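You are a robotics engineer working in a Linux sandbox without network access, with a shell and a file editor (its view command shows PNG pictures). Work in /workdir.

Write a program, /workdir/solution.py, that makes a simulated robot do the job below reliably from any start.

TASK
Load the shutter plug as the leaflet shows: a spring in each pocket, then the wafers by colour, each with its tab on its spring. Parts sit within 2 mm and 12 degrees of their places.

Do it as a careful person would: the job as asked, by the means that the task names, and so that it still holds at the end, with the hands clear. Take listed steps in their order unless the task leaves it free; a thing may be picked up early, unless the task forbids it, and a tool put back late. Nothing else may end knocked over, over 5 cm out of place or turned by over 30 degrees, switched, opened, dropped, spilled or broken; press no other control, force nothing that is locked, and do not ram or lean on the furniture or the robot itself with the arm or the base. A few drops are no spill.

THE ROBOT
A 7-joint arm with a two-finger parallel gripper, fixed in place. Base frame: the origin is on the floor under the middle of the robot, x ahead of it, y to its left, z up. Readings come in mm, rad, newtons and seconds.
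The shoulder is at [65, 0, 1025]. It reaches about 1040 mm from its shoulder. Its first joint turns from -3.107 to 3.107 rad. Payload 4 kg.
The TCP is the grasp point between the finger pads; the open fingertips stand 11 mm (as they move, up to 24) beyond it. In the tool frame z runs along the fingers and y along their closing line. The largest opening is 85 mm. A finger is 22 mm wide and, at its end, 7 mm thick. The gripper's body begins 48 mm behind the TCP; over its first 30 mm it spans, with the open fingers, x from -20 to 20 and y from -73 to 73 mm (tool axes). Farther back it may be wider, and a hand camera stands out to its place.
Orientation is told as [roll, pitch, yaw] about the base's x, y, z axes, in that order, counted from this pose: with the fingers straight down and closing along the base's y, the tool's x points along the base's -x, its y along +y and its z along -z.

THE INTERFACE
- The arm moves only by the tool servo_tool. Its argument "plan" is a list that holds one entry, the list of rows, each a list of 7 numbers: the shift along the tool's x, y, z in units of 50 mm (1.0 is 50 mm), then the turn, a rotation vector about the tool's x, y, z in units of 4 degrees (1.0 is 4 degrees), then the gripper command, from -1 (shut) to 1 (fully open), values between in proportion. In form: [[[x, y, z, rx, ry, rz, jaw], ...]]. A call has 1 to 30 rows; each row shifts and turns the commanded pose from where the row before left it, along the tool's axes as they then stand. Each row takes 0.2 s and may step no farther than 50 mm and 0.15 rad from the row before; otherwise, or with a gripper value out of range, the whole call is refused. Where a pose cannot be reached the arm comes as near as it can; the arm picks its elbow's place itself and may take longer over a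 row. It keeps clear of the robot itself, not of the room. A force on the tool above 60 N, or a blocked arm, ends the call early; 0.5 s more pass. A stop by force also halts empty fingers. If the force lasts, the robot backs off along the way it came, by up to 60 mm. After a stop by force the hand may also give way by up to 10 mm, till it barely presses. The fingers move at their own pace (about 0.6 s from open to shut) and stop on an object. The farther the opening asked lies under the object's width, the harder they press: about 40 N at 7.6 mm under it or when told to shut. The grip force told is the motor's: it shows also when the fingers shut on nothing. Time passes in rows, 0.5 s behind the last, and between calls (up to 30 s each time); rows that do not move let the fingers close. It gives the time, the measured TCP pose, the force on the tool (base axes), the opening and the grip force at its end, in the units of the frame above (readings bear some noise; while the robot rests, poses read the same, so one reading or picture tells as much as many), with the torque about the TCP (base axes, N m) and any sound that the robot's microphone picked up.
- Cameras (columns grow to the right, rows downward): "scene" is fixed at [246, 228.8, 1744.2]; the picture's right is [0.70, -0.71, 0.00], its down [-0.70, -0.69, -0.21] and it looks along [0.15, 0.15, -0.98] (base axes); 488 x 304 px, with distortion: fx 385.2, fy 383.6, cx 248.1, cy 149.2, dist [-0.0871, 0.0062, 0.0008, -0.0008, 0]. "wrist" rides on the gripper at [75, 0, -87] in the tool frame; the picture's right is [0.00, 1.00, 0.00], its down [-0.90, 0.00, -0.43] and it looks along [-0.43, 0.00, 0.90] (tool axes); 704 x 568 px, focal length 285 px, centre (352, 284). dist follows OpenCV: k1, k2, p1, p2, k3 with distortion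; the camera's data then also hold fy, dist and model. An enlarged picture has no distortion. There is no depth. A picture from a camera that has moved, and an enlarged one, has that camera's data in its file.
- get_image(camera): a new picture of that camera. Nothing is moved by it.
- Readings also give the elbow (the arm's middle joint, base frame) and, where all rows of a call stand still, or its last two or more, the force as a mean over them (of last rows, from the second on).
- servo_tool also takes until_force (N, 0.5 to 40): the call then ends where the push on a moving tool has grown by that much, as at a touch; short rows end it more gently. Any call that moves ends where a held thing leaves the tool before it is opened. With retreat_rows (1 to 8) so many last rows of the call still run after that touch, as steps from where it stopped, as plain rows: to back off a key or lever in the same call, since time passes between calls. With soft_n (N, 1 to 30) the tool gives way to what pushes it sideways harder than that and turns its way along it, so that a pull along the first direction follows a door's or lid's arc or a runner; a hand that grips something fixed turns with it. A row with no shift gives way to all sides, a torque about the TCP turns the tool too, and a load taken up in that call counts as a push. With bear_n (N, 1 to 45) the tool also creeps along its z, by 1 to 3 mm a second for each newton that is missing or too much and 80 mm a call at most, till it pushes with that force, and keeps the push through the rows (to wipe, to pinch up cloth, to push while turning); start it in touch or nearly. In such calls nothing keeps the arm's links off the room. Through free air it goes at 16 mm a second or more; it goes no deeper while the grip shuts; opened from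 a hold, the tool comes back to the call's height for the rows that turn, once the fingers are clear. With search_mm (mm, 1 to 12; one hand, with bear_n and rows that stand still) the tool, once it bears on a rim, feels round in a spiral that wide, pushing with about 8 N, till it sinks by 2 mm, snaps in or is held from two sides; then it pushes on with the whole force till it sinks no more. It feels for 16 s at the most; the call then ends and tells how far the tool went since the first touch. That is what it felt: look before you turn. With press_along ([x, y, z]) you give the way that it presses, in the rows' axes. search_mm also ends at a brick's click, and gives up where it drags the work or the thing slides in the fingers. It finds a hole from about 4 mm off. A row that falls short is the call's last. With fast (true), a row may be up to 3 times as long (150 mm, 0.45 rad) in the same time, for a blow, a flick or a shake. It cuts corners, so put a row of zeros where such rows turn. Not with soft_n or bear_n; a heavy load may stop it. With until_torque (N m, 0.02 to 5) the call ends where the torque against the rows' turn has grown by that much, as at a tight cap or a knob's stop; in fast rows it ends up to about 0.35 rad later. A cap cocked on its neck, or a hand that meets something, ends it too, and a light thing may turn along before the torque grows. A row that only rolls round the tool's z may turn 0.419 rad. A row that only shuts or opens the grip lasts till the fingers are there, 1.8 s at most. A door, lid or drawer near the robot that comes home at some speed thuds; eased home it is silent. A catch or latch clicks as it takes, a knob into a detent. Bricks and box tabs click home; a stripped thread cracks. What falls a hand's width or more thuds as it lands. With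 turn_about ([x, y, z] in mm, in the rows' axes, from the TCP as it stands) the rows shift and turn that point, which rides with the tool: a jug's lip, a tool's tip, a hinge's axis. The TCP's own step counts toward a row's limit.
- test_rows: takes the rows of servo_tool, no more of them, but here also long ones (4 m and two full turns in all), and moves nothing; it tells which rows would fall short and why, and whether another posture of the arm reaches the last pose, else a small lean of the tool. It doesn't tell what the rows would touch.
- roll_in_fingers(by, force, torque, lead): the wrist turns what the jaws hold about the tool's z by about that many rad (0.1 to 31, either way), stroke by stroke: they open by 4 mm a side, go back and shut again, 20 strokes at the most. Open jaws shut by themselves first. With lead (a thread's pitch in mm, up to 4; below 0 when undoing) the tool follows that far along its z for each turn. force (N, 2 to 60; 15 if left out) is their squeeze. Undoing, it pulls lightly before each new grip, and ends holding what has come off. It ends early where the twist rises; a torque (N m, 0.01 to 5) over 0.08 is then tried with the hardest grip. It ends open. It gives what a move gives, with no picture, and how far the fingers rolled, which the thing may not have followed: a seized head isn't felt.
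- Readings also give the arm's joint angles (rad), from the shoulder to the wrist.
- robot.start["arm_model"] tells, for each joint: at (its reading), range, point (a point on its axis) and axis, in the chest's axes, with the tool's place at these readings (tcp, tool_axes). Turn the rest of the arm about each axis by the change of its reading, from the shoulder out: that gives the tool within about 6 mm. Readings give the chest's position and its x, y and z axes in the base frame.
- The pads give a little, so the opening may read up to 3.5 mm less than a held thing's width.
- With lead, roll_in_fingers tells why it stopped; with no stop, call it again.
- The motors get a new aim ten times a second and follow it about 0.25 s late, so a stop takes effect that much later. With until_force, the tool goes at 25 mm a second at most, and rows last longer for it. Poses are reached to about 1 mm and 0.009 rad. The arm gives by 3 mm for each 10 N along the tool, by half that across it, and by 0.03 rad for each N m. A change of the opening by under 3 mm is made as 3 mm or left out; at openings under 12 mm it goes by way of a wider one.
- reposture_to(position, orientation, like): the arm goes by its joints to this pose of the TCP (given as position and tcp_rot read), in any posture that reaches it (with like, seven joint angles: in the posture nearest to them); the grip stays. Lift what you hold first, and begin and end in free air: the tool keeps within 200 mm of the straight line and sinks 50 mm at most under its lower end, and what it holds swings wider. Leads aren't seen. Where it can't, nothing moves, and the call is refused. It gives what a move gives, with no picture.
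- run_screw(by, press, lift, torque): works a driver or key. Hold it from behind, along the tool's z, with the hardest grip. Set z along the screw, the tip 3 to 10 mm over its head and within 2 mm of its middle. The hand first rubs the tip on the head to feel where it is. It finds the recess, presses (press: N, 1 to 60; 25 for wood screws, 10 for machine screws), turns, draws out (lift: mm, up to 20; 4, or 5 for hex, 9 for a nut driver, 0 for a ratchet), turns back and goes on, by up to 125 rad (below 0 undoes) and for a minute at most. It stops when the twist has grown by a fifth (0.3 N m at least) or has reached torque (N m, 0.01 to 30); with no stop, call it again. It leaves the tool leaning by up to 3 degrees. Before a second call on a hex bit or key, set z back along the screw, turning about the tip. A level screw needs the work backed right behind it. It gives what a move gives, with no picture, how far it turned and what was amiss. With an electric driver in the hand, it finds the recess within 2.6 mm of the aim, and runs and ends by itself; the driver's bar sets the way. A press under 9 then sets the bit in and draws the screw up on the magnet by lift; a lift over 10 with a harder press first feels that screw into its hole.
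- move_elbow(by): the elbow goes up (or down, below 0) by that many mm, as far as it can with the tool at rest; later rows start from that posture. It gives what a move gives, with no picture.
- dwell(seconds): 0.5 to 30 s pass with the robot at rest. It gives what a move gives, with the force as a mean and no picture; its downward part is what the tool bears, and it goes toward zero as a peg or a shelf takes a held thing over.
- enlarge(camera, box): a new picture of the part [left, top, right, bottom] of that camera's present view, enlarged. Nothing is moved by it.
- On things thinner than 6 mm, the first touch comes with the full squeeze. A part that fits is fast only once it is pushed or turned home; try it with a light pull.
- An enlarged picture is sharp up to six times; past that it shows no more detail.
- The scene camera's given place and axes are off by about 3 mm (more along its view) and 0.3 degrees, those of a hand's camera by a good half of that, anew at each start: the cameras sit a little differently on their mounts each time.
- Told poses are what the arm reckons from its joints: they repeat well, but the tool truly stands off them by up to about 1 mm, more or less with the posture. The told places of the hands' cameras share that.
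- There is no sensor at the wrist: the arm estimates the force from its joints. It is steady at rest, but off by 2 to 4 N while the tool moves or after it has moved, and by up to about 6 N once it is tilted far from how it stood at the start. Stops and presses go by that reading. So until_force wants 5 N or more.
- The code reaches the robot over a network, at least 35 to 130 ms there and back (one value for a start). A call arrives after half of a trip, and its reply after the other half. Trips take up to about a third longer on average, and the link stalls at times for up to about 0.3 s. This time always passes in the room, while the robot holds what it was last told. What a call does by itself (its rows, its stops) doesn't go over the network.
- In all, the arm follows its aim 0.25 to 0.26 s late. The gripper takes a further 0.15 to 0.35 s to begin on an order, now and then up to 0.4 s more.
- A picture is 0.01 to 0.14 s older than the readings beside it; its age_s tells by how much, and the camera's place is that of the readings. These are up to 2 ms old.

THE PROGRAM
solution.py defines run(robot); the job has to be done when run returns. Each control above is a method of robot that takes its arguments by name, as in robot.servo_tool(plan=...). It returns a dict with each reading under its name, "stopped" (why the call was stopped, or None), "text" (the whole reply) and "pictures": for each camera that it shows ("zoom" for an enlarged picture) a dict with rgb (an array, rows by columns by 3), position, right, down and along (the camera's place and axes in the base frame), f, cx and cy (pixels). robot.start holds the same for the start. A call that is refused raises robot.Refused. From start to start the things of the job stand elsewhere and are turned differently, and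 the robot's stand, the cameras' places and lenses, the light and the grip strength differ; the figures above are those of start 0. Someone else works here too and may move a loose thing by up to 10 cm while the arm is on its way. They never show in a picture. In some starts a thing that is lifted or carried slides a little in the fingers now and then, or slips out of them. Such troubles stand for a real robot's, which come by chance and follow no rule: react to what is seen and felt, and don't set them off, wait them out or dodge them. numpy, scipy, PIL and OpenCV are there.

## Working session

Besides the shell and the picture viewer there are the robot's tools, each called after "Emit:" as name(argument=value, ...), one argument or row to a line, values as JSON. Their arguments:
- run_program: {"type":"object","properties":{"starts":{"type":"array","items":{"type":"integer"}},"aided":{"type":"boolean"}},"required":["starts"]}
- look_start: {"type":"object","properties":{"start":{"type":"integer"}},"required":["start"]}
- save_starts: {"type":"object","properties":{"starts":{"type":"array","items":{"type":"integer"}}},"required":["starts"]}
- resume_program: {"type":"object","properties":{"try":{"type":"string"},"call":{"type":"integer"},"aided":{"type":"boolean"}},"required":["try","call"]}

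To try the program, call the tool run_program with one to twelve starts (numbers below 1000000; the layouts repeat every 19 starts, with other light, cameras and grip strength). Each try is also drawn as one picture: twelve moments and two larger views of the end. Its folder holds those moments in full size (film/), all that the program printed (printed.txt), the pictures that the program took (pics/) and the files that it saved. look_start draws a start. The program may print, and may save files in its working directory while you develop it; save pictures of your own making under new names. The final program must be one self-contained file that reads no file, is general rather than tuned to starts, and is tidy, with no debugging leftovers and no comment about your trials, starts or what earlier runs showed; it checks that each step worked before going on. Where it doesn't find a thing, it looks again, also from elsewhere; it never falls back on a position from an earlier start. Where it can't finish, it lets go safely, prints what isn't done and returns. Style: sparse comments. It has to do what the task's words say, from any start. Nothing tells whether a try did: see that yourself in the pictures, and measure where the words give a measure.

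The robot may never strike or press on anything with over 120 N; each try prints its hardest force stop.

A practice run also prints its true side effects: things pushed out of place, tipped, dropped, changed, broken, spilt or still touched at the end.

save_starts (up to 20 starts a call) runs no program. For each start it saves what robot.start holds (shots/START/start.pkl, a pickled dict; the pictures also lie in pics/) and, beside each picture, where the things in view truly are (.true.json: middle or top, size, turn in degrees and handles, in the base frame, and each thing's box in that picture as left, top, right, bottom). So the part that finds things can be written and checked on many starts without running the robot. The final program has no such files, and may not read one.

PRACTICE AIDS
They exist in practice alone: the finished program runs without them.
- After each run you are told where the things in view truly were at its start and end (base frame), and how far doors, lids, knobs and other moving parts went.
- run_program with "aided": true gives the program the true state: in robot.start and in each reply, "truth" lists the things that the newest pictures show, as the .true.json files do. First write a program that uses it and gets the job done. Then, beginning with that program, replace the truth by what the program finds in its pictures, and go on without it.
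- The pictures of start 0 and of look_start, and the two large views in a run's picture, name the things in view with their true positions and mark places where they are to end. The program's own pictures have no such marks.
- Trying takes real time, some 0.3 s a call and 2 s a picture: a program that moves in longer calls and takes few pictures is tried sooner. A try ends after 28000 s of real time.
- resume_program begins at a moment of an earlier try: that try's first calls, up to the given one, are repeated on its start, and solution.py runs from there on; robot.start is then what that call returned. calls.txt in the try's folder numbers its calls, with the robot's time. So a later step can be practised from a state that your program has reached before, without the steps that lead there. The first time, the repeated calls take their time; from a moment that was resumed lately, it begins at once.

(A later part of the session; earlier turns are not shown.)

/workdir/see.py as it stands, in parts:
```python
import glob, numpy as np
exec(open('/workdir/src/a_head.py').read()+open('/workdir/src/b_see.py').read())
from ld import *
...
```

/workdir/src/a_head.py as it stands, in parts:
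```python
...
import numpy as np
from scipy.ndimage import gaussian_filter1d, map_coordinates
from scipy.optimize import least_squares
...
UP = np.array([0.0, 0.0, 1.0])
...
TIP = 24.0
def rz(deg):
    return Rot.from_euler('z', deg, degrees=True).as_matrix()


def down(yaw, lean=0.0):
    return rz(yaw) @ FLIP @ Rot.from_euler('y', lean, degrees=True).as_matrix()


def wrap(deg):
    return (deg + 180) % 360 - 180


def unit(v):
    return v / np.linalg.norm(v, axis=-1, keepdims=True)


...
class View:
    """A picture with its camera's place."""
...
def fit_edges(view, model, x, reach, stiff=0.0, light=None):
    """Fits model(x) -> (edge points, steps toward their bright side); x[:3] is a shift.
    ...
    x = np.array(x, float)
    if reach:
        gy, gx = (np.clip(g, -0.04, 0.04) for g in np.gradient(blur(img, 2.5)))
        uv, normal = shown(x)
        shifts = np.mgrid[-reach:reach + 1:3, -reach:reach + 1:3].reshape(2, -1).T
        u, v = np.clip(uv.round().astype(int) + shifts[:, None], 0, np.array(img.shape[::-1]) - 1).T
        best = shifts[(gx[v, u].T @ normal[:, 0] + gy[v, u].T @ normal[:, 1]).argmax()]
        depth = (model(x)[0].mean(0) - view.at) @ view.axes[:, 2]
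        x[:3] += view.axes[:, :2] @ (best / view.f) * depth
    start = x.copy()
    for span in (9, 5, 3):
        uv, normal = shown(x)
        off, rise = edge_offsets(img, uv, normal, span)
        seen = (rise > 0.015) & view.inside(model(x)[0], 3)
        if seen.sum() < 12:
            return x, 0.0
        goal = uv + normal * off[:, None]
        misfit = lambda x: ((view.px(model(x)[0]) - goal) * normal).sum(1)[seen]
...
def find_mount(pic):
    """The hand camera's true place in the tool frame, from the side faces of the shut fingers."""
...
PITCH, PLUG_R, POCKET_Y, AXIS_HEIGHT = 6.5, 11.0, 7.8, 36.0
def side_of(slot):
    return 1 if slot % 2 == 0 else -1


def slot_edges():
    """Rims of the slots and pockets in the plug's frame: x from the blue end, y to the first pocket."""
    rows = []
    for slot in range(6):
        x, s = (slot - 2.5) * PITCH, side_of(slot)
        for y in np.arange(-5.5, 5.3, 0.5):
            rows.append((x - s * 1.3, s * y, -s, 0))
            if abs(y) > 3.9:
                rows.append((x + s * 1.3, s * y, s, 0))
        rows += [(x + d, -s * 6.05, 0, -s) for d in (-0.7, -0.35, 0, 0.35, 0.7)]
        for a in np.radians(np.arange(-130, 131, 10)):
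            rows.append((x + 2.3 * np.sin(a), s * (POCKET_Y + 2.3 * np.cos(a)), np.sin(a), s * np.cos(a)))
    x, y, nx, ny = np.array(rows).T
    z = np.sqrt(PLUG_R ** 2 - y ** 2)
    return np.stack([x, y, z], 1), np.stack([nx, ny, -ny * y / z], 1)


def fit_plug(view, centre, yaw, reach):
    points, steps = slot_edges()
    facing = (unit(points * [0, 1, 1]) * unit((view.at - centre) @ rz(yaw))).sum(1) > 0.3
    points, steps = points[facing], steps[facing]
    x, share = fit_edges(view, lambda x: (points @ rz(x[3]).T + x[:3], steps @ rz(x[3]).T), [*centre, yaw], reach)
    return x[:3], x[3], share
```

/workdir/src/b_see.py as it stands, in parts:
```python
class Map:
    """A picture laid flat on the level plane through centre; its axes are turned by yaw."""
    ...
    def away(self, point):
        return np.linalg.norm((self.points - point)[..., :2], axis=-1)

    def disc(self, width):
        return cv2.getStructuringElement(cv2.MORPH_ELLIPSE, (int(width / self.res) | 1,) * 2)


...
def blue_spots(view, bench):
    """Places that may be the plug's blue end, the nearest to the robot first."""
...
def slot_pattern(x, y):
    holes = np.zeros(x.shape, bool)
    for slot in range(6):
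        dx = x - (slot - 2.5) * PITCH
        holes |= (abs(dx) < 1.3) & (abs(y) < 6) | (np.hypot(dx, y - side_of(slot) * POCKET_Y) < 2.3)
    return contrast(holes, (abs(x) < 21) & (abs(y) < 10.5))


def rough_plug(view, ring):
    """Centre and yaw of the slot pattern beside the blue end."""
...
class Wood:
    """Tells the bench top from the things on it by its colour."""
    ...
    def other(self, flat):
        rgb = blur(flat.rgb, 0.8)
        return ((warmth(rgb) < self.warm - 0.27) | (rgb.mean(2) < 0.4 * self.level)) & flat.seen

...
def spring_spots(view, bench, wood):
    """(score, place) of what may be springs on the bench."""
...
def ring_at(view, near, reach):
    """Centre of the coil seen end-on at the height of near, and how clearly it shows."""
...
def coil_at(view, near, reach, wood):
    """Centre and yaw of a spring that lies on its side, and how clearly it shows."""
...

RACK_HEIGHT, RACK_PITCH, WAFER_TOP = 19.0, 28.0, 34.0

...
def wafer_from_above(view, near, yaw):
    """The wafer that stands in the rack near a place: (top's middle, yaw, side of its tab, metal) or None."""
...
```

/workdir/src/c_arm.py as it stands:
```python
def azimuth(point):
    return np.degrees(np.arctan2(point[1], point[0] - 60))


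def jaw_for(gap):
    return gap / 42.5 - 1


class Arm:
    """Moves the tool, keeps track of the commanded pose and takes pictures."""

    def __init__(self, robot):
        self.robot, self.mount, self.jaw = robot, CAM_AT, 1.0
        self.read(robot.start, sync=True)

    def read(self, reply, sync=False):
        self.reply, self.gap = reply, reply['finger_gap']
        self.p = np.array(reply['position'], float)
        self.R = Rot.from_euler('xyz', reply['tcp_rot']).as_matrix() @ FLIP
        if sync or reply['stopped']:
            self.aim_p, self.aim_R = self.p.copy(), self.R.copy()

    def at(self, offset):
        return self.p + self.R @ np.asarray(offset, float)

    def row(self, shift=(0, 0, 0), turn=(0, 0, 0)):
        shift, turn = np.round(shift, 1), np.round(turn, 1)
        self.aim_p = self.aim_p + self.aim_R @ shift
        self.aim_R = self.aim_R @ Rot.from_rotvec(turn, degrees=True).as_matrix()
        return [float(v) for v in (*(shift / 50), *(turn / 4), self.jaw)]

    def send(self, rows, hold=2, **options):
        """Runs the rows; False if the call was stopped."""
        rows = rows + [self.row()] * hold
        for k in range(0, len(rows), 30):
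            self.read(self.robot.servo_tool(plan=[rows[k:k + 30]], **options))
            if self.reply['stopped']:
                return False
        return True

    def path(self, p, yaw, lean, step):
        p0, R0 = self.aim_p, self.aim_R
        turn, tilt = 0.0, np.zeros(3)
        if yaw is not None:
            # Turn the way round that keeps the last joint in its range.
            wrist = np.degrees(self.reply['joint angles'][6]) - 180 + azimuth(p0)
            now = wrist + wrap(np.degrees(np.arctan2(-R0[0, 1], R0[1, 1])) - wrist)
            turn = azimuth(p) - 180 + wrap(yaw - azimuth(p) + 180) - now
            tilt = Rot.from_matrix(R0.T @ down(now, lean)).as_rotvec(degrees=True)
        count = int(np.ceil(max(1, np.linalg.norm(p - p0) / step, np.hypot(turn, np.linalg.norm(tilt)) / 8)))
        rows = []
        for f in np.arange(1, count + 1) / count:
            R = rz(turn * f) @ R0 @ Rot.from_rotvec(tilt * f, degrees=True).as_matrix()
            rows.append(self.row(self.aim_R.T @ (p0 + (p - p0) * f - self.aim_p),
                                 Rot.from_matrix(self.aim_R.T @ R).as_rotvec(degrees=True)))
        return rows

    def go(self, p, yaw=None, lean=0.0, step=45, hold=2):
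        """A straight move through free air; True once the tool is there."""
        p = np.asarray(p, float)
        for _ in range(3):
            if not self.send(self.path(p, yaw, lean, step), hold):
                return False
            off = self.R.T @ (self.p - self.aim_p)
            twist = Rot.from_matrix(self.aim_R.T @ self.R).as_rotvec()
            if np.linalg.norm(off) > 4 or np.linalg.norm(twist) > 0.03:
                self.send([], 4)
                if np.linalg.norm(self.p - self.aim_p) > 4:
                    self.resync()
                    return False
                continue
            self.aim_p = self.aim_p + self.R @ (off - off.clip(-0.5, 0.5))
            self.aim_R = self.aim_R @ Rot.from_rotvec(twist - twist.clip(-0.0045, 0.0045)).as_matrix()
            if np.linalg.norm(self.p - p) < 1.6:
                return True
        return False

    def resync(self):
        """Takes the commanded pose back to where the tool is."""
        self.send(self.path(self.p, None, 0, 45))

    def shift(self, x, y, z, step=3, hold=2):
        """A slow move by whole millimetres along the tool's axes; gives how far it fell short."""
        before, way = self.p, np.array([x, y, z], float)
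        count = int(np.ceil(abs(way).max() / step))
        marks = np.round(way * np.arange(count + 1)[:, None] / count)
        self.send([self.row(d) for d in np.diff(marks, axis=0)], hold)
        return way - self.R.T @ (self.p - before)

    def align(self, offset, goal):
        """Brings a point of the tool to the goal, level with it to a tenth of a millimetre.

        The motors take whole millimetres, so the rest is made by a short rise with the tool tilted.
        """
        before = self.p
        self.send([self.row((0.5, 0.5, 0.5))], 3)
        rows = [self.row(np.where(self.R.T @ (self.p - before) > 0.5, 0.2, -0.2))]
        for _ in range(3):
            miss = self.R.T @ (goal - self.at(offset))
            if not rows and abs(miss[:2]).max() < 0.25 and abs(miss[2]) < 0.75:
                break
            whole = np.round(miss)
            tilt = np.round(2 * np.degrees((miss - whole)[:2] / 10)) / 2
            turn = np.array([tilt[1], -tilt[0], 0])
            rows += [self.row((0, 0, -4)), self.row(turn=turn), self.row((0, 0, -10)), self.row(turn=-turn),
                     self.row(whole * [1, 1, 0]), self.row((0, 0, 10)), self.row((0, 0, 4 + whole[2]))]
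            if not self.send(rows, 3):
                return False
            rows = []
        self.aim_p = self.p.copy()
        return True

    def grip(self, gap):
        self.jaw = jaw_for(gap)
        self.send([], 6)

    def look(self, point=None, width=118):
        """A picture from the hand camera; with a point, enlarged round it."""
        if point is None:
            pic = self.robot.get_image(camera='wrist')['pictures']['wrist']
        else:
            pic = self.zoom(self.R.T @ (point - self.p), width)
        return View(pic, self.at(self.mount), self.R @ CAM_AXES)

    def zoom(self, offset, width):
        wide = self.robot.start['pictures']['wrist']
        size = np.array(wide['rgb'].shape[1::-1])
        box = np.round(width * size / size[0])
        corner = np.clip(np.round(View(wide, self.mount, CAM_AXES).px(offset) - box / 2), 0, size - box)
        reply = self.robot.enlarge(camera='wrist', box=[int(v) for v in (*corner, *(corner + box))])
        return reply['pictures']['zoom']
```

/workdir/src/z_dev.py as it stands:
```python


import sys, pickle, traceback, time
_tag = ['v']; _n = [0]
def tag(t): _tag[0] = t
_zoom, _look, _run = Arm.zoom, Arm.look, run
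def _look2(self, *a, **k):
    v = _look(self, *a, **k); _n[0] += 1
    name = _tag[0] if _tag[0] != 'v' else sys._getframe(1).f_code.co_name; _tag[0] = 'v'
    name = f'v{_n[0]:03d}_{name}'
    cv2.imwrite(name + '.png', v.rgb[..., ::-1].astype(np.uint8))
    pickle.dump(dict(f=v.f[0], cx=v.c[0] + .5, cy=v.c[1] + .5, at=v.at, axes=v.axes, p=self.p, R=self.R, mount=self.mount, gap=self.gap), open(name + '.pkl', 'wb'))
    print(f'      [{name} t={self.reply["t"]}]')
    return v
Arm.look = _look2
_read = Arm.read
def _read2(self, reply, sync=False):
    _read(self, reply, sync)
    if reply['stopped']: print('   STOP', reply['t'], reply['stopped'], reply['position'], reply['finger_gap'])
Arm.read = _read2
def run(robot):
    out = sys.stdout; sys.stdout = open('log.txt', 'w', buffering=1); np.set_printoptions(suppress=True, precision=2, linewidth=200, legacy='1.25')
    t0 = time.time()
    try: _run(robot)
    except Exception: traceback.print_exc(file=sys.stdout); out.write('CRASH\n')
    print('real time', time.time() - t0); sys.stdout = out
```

View /tmp/a.png

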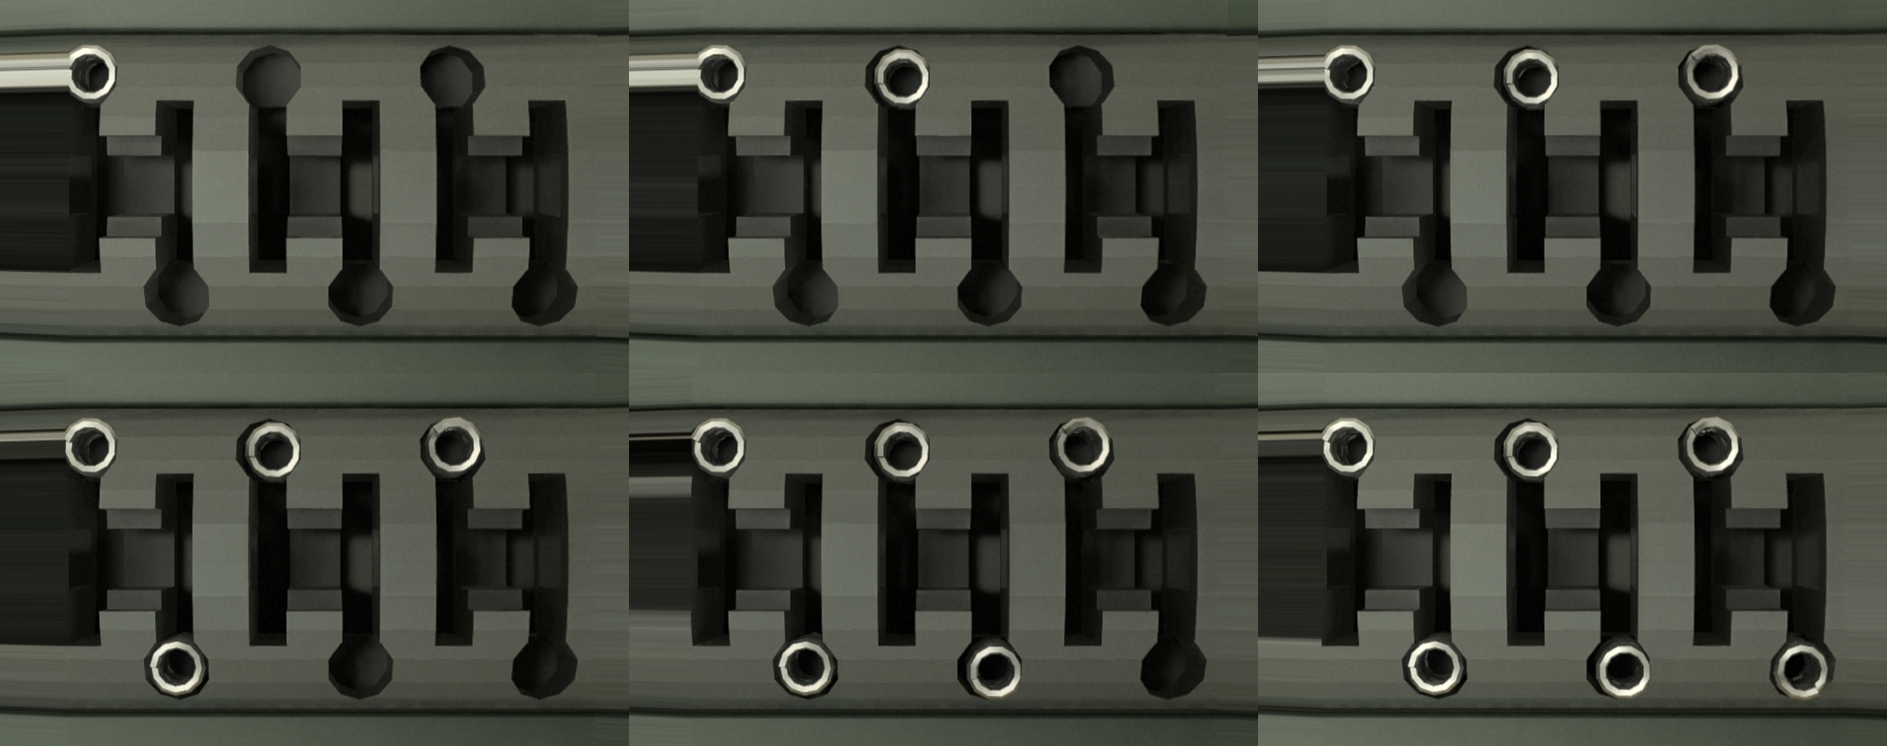

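```bash
cd /workdir; python3 - <<'E'
s=open('src/c_arm.py').read()
a=s.index("    def go(self"); b=s.index("    def resync")
s=s[:a]+'''    def go(self, p, yaw=None, lean=0.0, over=None):
        """Moves through free air: straight, or up, across at no less than the height over, and down."""
        p, rows = np.asarray(p, float), []
        if over is not None:
            top = max(over, self.aim_p[2], p[2])
            if top - self.aim_p[2] > 2:
                rows += self.path(np.append(self.aim_p[:2], top)) + [self.row()]
            if top - p[2] > 2:
                rows += self.path(np.append(p[:2], top), yaw, lean) + [self.row()]
                yaw = None
        for _ in range(3):
            self.send(rows + self.path(p, yaw, lean), 2)
            rows = []
            if self.astray():
                self.send([], 5)
            if self.astray():
                self.send(self.path(self.p))
                raise Missed('the arm did not get there')
            off = self.R.T @ (self.p - self.aim_p)
            twist = Rot.from_matrix(self.aim_R.T @ self.R).as_rotvec()
            self.aim_p = self.aim_p + self.R @ (off - off.clip(-0.5, 0.5))
            self.aim_R = self.aim_R @ Rot.from_rotvec(twist - twist.clip(-0.0045, 0.0045)).as_matrix()
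            if np.linalg.norm(self.p - p) < 1.6:
                break

    def astray(self):
        return np.linalg.norm(self.p - self.aim_p) > 4 or Rot.from_matrix(self.aim_R.T @ self.R).magnitude() > 0.03

'''+s[s.index("    def shift"):]
s=s.replace("def path(self, p, yaw, lean, step):","def path(self, p, yaw=None, lean=0.0):").replace("np.linalg.norm(p - p0) / step","np.linalg.norm(p - p0) / 45")
s=s.replace('''        """Runs the rows; False if the call was stopped."""
''','').replace('''            if self.reply['stopped']:
                return False
        return True

    def path''','''            if self.reply['stopped']:
                raise Missed(self.reply['stopped'])

    def path''').replace("def send(self, rows, hold=2, **options):","def send(self, rows, hold=2):").replace("plan=[rows[k:k + 30]], **options","plan=[rows[k:k + 30]]")
s=s.replace('''            if not self.send(rows, 3):
                return False
            rows = []
        self.aim_p = self.p.copy()
        return True
''','''            self.send(rows, 3)
            rows = []
        self.aim_p = self.p.copy()

    def lower(self, *steps):
        """Goes on along the fingers step by step; False as soon as something holds the tool up."""
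        short = 0.0
        for step in steps:
            short += self.shift(0, 0, step)[2]
            log('lower', step, round(short, 1), self.p, self.reply['contact_force'])  #D
            if short > 1.3:
                return False
        return True
''')
s=s.replace('''        self.read(robot.start, sync=True)
''','''        self.read(robot.start, sync=True)
        self.wide = robot.get_image(camera='wrist')['pictures']['wrist']
''').replace("        wide = self.robot.start['pictures']['wrist']\n","").replace("np.array(wide[","np.array(self.wide[").replace("View(wide,","View(self.wide,")
s=s.replace('''class Arm:''','''class Missed(Exception):
    """A step did not work; it may be tried again."""


class Arm:''')
s=s.replace('''    def row(self''','''    def yaw(self):
        return np.degrees(np.arctan2(-self.aim_R[0, 1], self.aim_R[1, 1]))

    def row(self''').replace("wrap(np.degrees(np.arctan2(-R0[0, 1], R0[1, 1])) - wrist)","wrap(self.yaw() - wrist)")
open('src/c_arm.py','w').write(s)

s=open('src/a_head.py').read()
s=s.replace("def slot_edges():","def slot_edges(slots):").replace("    for slot in range(6):\n        x, s = (slot - 2.5)","    for slot in slots:\n        x, s = (slot - 2.5)")
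a=s.index("def fit_plug")
s=s[:a]+'''def fit_plug(view, centre, yaw, reach, slots=range(6), stiff=0.0):
    points, steps = slot_edges(slots)
    facing = (unit(points * [0, 1, 1]) * unit((view.at - centre) @ rz(yaw))).sum(1) > 0.3
    points, steps = points[facing], steps[facing]
    x, share = fit_edges(view, lambda x: (points @ rz(x[3]).T + x[:3], steps @ rz(x[3]).T), [*centre, yaw], reach,
                         stiff * np.array([0, 0, 1, 1]))
    return x[:3], x[3], share
'''
s=s.replace("        x[:3] += view.axes[:, :2] @ (best / view.f) * depth\n","""        x[:3] += view.axes[:, :2] @ (best / view.f) * depth
""")
open('src/a_head.py','w').write(s)

s=open('src/b_see.py').read()
a=s.index("RACK_HEIGHT, RACK_PITCH")
s=s[:a]+'''def pocket_shine(view, top):
    """How bright a ring in a pocket's mouth is beside the plug round it."""
    flat = Map(view, top, 0, 8, 0.1)
    img = np.log(flat.grey + 12)
    a = np.radians(np.arange(0, 360, 10))
    cells = np.mgrid[-8:9, -8:9].reshape(2, -1, 1) + flat.mid[0] + 1.8 / flat.res * np.array([[np.sin(a)], [np.cos(a)]])
    return np.percentile(map_coordinates(img, cells, order=1), 25, axis=1).max() - np.median(img)


def room_map(flat, things):
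    """Gives the distance of points from the nearest thing in a map; below 0 inside one."""
    room = flat.res * (distance_transform_edt(~things) - distance_transform_edt(things))
    if not things.any():
        room[:] = 99
    cell = lambda points: ((points - flat.centre) @ flat.axes / flat.res + flat.mid)[..., ::-1].T
    return lambda points: map_coordinates(room, cell(np.atleast_2d(points)), order=1, mode='nearest')


def leaflet_area(flat, wood):
    """The part of a map that the standing leaflet covers."""
    paper = cv2.morphologyEx(wood.paper(flat).astype(np.uint8), cv2.MORPH_OPEN, flat.disc(14))
    area = np.zeros_like(paper)
    paper[flat.points[..., :2] @ unit(flat.centre[:2]) < np.linalg.norm(flat.centre[:2])] = 0
    if paper.any():
        cv2.fillConvexPoly(area, cv2.convexHull(cv2.findNonZero(paper)), 1)
    return area > 0


'''+s[a:]
open('src/b_see.py','w').write(s)
s=open('src/a_head.py').read()
s=s.replace("from scipy.ndimage import gaussian_filter1d","from scipy.ndimage import distance_transform_edt, gaussian_filter1d")
open('src/a_head.py','w').write(s)
E
cat > src/d_job.py <<'E'


CODE = ('copper', 'brass', 'steel', 'steel', 'copper', 'brass')
SPRING_ORDER = (0, 2, 4, 1, 3, 5)
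BENCH, HIGH_LOOK, TILE_LOOK, CLOSE_LOOK = 740.0, 390.0, 250.0, 190.0
AJAR = 14.0
TILES = ((-100, 20), (-260, 20), (-260, -100), (-100, -100), (-100, -200), (60, -200), (60, -90), (-260, -200),
         (60, 20), (-400, 20), (-400, -100), (-260, 130), (220, -90), (220, 20), (220, -200))


class Unfinished(Exception):
    """The job cannot go on."""


class Job:
    def __init__(self, robot):
        self.robot, self.arm = robot, Arm(robot)
        self.bench, self.spots, self.tiles_seen = BENCH, [], 0
        self.rack, self.metals = None, {}

    def place(self, x, y, z):
        return self.plug + rz(self.yaw) @ [x, y, z]

    def move(self, point, offset, yaw, lean=0.0):
        """Takes a point of the tool over everything on the bench to the given place."""
        turning = abs(wrap(yaw - self.arm.yaw())) > 10 or lean
        self.arm.go(point - down(yaw, lean) @ offset, yaw, lean, self.bench + (130 if turning else 100))

    def look_down(self, point, height, yaw, width=118):
        self.move(np.append(point[:2], self.bench + height), self.arm.mount, yaw)
        return self.arm.look(point if width else None, width)

    def overview(self, x=0, y=70):
        self.arm.jaw = 1.0
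        tag('over')  #D
        view = self.look_down(self.place(x, y, 0), HIGH_LOOK, self.yaw - 90, None)
        return view, Map(view, self.place(0, 0, -AXIS_HEIGHT), self.yaw, (420, 260), 1.5)

    def find_plug(self):
        arm, scene = self.arm, self.robot.get_image(camera='scene')['pictures']['scene']
        middle = scene['position'] + scene['along'] * (BENCH - scene['position'][2]) / scene['along'][2]
        middle[2] = BENCH + 300
        heading = azimuth(middle)
        if abs(arm.reply['joint angles'][2]) > 0.6:
            try:
                arm.read(self.robot.reposture_to(position=[380, 300, 1040], orientation=[0, 0, -1.57],
                                                 like=[0.75, 0.3, 0, 1.5, 0, 1.35, 0.8]), sync=True)
            except self.robot.Refused:
                pass
        arm.jaw = -1.0
        for x, y in ((0, 0), (120, 0), (-100, 0), (0, 200), (0, -200)):
            arm.go(middle + rz(heading) @ [x, y, 0], heading - 180, over=middle[2])
            if arm.jaw < 0:
                mount, share, _ = find_mount(arm.zoom([11, 0, 10], 118))
                log('mount', mount, share)  #D
                if share < 0.6:
                    continue
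                arm.mount = mount
                arm.grip(85)
            for ring in blue_spots(arm.look(), BENCH)[:4]:
                view = arm.look(ring)
                self.plug, self.yaw, share = fit_plug(view, *rough_plug(view, ring), 12)
                log('plug', self.plug, self.yaw, share)  #D
                if share > 0.6:
                    return
        raise Unfinished('the plug was not found')

    def measure_plug(self, yaw, reach=45):
        """Fits the plug from close by, with the hand turned as it will work there."""
        fits = []
        self.move(self.place(0, 0, 40), [10, 0, TIP], yaw)
        for height in (36, 24):
            self.arm.go(self.place(0, 0, height) - self.arm.R @ [10, 0, TIP])
            tag('plug')  #D
            fits.append(fit_plug(self.arm.look(self.place(0, 0, 10)), self.plug, self.yaw, reach))
            log('fit', fits[-1])  #D
        fits = [fit for fit in fits if fit[2] > 0.55]
        if not fits:
            raise Missed('the plug is not where it was')
        self.plug, self.yaw = np.mean([fit[0] for fit in fits], axis=0), np.mean([fit[1] for fit in fits])
        self.bench = self.plug[2] - AXIS_HEIGHT

    def follow_plug(self, view, slots):
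        plug, _, share = fit_plug(view, self.plug, self.yaw, 0, slots, 20.0)
        log('follow', (plug - self.plug) @ rz(self.yaw), share)  #D
        if share > 0.55:
            self.plug[:2] = plug[:2]

    def learn_bench(self):
        _, flat = self.overview()
        self.wood = Wood(flat.rgb[flat.away(self.place(0, -60, 0)) < 130])
        self.leaflet_room = room_map(flat, leaflet_area(flat, self.wood))

    def next_spot(self):
        """The next place that may hold a spring; looks over more of the bench when none is known."""
        while not self.spots:
            rounds, k = divmod(self.tiles_seen, len(TILES))
            if rounds == 3:
                raise Unfinished('no more springs were found')
            self.tiles_seen += 1
            point = self.place(TILES[k][0] + 30 * rounds, TILES[k][1] - 20 * rounds, -AXIS_HEIGHT)
            if self.leaflet_room(point)[0] < -60:
                continue
            tag('tile')  #D
            view = self.look_down(point, TILE_LOOK, self.yaw - 90, 264)
            for score, spot in spring_spots(view, self.bench, self.wood):
                log('spot', round(score, 2), (spot - self.plug) @ rz(self.yaw))  #D
                if (abs((spot - self.plug) @ rz(self.yaw))[:2] > [51, 33]).any():
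                    self.spots.append(spot)
        return self.spots.pop(0)

    def best_grip(self, view, centre, yaws, x):
        """(room, yaw) of the grip that leaves the open fingers most room, with the spring at x in the tool."""
        flat = Map(view, np.append(centre[:2], self.bench), 0, 36, 0.25)
        things = cv2.morphologyEx(self.wood.other(flat).astype(np.uint8), cv2.MORPH_OPEN, flat.disc(6)) > 0
        for spot in self.spots:
            things |= flat.away(spot) < 4
        room = room_map(flat, things & (flat.away(centre) > 3))
        fingers = np.array([(u - x, v, 0) for u in np.arange(-11, 11.1, 2) for v in np.arange(-15, 15.1, 2)])
        grips = [(min(room(centre + fingers @ down(yaw).T).min(), 4), yaw) for yaw in yaws
                 if self.leaflet_room(centre + down(yaw) @ [100 - x, 0, 0])[0] > -25]
        if not grips:
            raise Missed('the leaflet is in the way')
        return max(grips, key=lambda grip: grip[0] - 0.004 * abs(wrap(grip[1] - self.yaw)))

    def fetch_spring(self):
        """Takes up a spring by its top; gives its foot's place in the tool."""
        arm = self.arm
        while True:
            spot = self.next_spot()
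            arm.jaw = jaw_for(AJAR)
            tag('spring')  #D
            view = self.look_down(spot, CLOSE_LOOK, self.yaw)
            top, clear = ring_at(view, np.append(spot[:2], self.bench + 10.2), 7)
            centre, yaw, score = coil_at(view, np.append(spot[:2], self.bench + 2), 7, self.wood)
            log('ring', (top - self.plug) @ rz(self.yaw), clear, 'coil', centre, yaw, score)  #D
            if clear > 0.3:
                break
        foot = top - 10.2 * UP
        room, yaw = self.best_grip(view, foot, self.yaw + np.arange(0, 360, 3), 7.5)
        log('grip', room, yaw)  #D
        back = 4 if room < 2.5 else 0
        offset = np.array([np.clip(8.5 - room, 7.5, 9.3) + back, 0, TIP + 6.5])
        self.move(foot + 20 * UP, offset, yaw)
        arm.align(offset, foot + 16 * UP)
        if not arm.lower(6, 10):
            raise Missed('something is in the way of the fingers')
        if back:
            arm.shift(back, 0, 0)
        held = arm.R.T @ (foot - arm.p) * [1, 0, 1]
        arm.grip(0)
        log('held', held, arm.gap)  #D
        self.check_hold(4.0)
        arm.shift(0, 0, -15, 5, 0)
        return held

    def check_hold(self, width):
        if abs(self.arm.gap - width) > 0.8:
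            raise Missed('the fingers do not hold the part')

    def seat_spring(self, slot, held):
        """Lowers the spring just outside its pocket, draws it in against the pocket's wall and lets it down."""
        arm, side = self.arm, side_of(slot)
        goal = lambda: self.place((slot - 2.5) * PITCH, side * (POCKET_Y + 1.7), 13.9)
        self.move(goal() + 14 * UP, held, self.yaw)
        self.check_hold(4.0)
        tag('held')  #D
        self.follow_plug(arm.look(self.place(0, 0, 10), 130), range(6))
        arm.align(held, goal())
        log('slot', slot, (arm.at(held) - self.plug) @ rz(self.yaw))  #D
        if not arm.lower(6):
            raise Missed('the spring does not go into its pocket')
        arm.shift(0, -2 * side, 0)
        if not arm.lower(3):
            raise Missed('the spring does not go into its pocket')
        arm.grip(AJAR)
        arm.shift(0, 0, -20, 5, 0)

    def springs_in(self):
        tag('check')  #D
        view = self.look_down(self.place(0, 0, 9), CLOSE_LOOK, self.yaw, 140)
        plug, yaw, share = fit_plug(view, self.plug, self.yaw, 15, stiff=20.0)
        if share < 0.5:
            raise Missed('the plug is not where it was')
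        tops = [plug + rz(yaw) @ [(slot - 2.5) * PITCH, side_of(slot) * POCKET_Y, 9.2] for slot in range(6)]
        log('pockets', share, np.array([pocket_shine(view, top) for top in tops]))  #D
        return [pocket_shine(view, top) > -0.3 for top in tops]

    def load_springs(self):
        for _ in range(20):
            try:
                filled = self.springs_in()
                empty = [slot for slot in SPRING_ORDER if not filled[slot]]
                if not empty:
                    return
                self.seat_spring(empty[0], self.fetch_spring())
            except Missed as miss:
                self.recover(miss)
        raise Unfinished('not all springs are in their pockets')

    def recover(self, miss):
        log('MISSED', miss, self.arm.p, self.arm.gap)  #D
        self.arm.shift(0, 0, -20, 5)
        tag('missed'); self.arm.look(self.arm.at([5, 0, 35]), 200)  #D
        if 1.0 < self.arm.gap < 5.0:
            raise Unfinished('a part is still held')

    def find_rack(self):
        for x, y in ((80, 40), (120, 130), (80, -60), (-120, 40)):
            view, _ = self.overview(x, y)
            self.rack = find_rack(view, self.place(80, -40, RACK_HEIGHT - AXIS_HEIGHT), self.wood)
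            log('rack', self.rack)  #D
            if self.rack:
                centre, yaw = self.rack
                self.rack = centre, self.yaw + (yaw - self.yaw + 90) % 180 - 90
                return
        raise Unfinished('the wafer rack was not found')

    def find_wafer(self, metal, side):
        """(top, yaw of the hand) for a wafer of this metal, so that its tab comes to that side of the plug."""
        if self.rack is None:
            self.find_rack()
        self.arm.jaw = jaw_for(AJAR)
        for k in sorted(range(6), key=lambda k: self.metals.get(k) != metal):
            if self.metals.get(k, metal) != metal:
                continue
            centre, yaw = self.rack
            along = [(k - 2.5) * RACK_PITCH, 0, WAFER_TOP - RACK_HEIGHT]
            top = centre + rz(yaw) @ along
            tag('wafer')  #D
            found = wafer_from_above(self.look_down(top, CLOSE_LOOK, yaw - 90 * side), top, yaw)
            log('wafer', k, found)  #D
            self.metals[k] = found and found[3]
            if found:
                top, yaw, tab = found[:3]
                self.rack = top - rz(yaw) @ along, yaw
                if self.metals[k] == metal and tab:
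                    self.metals[k] = None
                    return top, yaw - 90 * side * tab
        self.rack, self.metals = None, {}
        raise Missed(f'no {metal} wafer was found')

    def fetch_wafer(self, slot):
        """Takes up the slot's wafer by its faces; gives the place of its lower end in the tool."""
        arm, offset = self.arm, np.array([6.0, 0, TIP - 5])
        top, yaw = self.find_wafer(CODE[slot], side_of(slot))
        self.move(top + 14 * UP, offset, yaw)
        arm.align(offset, top + 10 * UP)
        tag('pre'); arm.look(top - 4 * UP)  #D
        if not arm.lower(7, 3):
            raise Missed('something is in the way of the fingers')
        held = arm.R.T @ (top - 22 * UP - arm.p) * [1, 0, 1]
        arm.grip(0)
        log('held', held, arm.gap)  #D
        self.check_hold(2.0)
        arm.shift(0, 0, -15, 3, 0)
        tag('wlift'); arm.look(arm.at(held))  #D
        return held

    def seat_wafer(self, slot, held):
        arm = self.arm
        goal = lambda: self.place((slot - 2.5) * PITCH, 0, 13.5)
        self.move(goal() + 8 * UP, held, self.yaw - 90)
        self.check_hold(2.0)
        tag('wheld')  #D
        self.follow_plug(arm.look(self.place((slot - 2.5) * PITCH, 0, 10)), range(slot, 6))
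        for across, along in ((0, 0), (0.6, 0), (-0.6, 0), (0, 0.5), (0, -0.5), (1.2, 0), (-1.2, 0)):
            arm.align(held + [across, along, 0], goal())
            log('slot', slot, across, along, (arm.at(held) - self.plug) @ rz(self.yaw))  #D
            if arm.lower(4, 3, 4, 3):
                arm.grip(AJAR)
                arm.shift(0, 0, -20, 5, 0)
                return
            log('blocked at', (arm.at(held) - self.plug) @ rz(self.yaw))  #D
            arm.shift(0, 0, -round((goal()[2] - arm.at(held)[2]) + 2))
            tag('wblock'); arm.look(self.place((slot - 2.5) * PITCH, 0, 10))  #D
            self.check_hold(2.0)
        raise Missed('the wafer does not go into its slot')

    def load_wafers(self):
        self.measure_plug(self.yaw - 90, 20)
        for slot in range(6):
            for _ in range(5):
                try:
                    self.seat_wafer(slot, self.fetch_wafer(slot))
                    self.arm.go(self.place((slot - 2.5) * PITCH, 0, 36) - self.arm.R @ [6, 0, TIP]); tag('wcheck'); self.arm.look(self.place(0, 0, 10))  #D
                    break
                except Missed as miss:
                    self.recover(miss)
            else:
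                raise Unfinished(f'wafer {slot + 1} is not in its slot')

    def work(self):
        self.find_plug()
        self.learn_bench()
        self.measure_plug(self.yaw)
        self.load_springs()
        self.load_wafers()
        tag('end'); self.look_down(self.place(0, 0, 9), CLOSE_LOOK, self.yaw - 90)  #D
        self.move(self.place(0, 0, 40), [10, 0, TIP], self.yaw); tag('end'); self.arm.look(self.place(0, 0, 10))  #D


def run(robot):
    job = Job(robot)
    try:
        job.work()
    except (Missed, Unfinished) as problem:
        print('Not done:', problem)
    job.arm.go(job.arm.p + 100 * UP)
E
sed -i 's/^def tag(t).*/def tag(t): _tag[0] = t\ndef log(*a): print(*a)/' src/z_dev.py
cat > build.sh <<'E'
#!/bin/bash
cd /workdir
if [ "$1" = final ]; then cat src/a_head.py src/b_see.py src/c_arm.py src/d_job.py | grep -v '#D$' > solution.py
else cat src/a_head.py src/b_see.py src/c_arm.py src/d_job.py $1 src/z_dev.py > solution.py; fi
python3 -m py_compile solution.py && wc -l solution.py
E
chmod +x build.sh; ./build.sh; grep -n "" runs/019_start10/calls.txt | sed -n 160,185p
```

```text
880 solution.py
160:160 233.6 s servo_tool
161:161 236.2 s servo_tool
162:162 238.1 s servo_tool
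163:163 240.5 s servo_tool
164:164 240.7 s enlarge
165:165 242.0 s servo_tool
166:166 243.4 s servo_tool
167:167 243.6 s enlarge
168:168 245.6 s servo_tool
169:169 246.9 s servo_tool
170:170 248.4 s servo_tool
171:171 251.2 s servo_tool
172:172 254.1 s servo_tool
173:173 256.7 s servo_tool
174:174 256.9 s enlarge
175:175 258.6 s servo_tool
176:176 259.9 s servo_tool
177:177 261.3 s servo_tool
178:178 263.6 s servo_tool
179:179 265.0 s servo_tool
180:180 266.5 s servo_tool
181:181 266.6 s enlarge
182:182 270.1 s servo_tool
183:183 271.8 s servo_tool
184:184 272.0 s enlarge
185:185 274.6 s servo_tool
```

Emit:
run_program(
  starts=[10,8],
)

```text
start 10: the program ran to its end; ended at 508 s after 311 calls; force stops 0; side effects: none; picture: runs/020_start10/film.png
truly, at the start (base frame, mm): brass wafer middle [593.0, 293.0, 763.0], turned -42.0 degrees; spring holder middle [354.0, 488.0, 750.0], turned -45.0 degrees
truly, at the end (base frame, mm): wafer spring middle [507.0, 388.0, 778.0], turned 27.0 degrees; copper wafer middle [697.0, 199.0, 763.0], turned -42.0 degrees; wafer spring middle [498.0, 397.0, 778.0], turned -30.0 degrees; brass wafer middle [487.0, 395.0, 778.0], turned 134.0 degrees; wafer spring middle [482.0, 390.0, 778.0], turned 59.0 degrees; steel wafer middle [656.0, 236.0, 763.0], turned -42.0 degrees; wafer spring middle [501.0, 373.0, 778.0], turned 166.0 degrees; steel wafer middle [536.0, 356.0, 749.0], turned -39.0 degrees; wafer spring middle [492.0, 381.0, 778.0], turned 29.0 degrees; copper wafer middle [484.0, 402.0, 778.0], turned -44.0 degrees; wafer spring middle [489.0, 406.0, 778.0], turned 62.0 degrees; brass wafer middle [465.0, 364.0, 741.0], turned -53.0 degrees; shutter plug middle [495.0,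 389.0, 776.0], turned -45.0 degrees; leaflet middle [597.0, 523.0, 873.0], turned -48.0 degrees; spring holder middle [354.0, 488.0, 750.0], turned -45.0 degrees; wafer holder middle [644.0, 245.0, 749.0], turned -42.0 degrees

start 8: the program ran to its end; ended at 11 s after 8 calls; force stops 0; side effects: none; picture: runs/020_start8/film.png
truly, at the start (base frame, mm): spring holder middle [388.0, 405.0, 750.0], turned -34.0 degrees
truly, at the end (base frame, mm): wafer spring middle [271.0, 677.0, 746.0], turned 120.0 degrees; copper wafer middle [621.0, 317.0, 763.0], turned -13.0 degrees; brass wafer middle [512.0, 342.0, 763.0], turned -13.0 degrees; steel wafer middle [567.0, 329.0, 763.0], turned -13.0 degrees; steel wafer middle [539.0, 336.0, 763.0], turned -13.0 degrees; copper wafer middle [594.0, 323.0, 763.0], turned -13.0 degrees; brass wafer middle [485.0, 348.0, 763.0], turned -13.0 degrees; shutter plug middle [530.0, 495.0, 776.0], turned -45.0 degrees; spring holder middle [388.0, 405.0, 750.0], turned -34.0 degrees; leaflet middle [622.0, 702.0, 873.0], turned -55.0 degrees; wafer holder middle [553.0, 331.0, 749.0], turned -13.0 degrees
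CRASH
```

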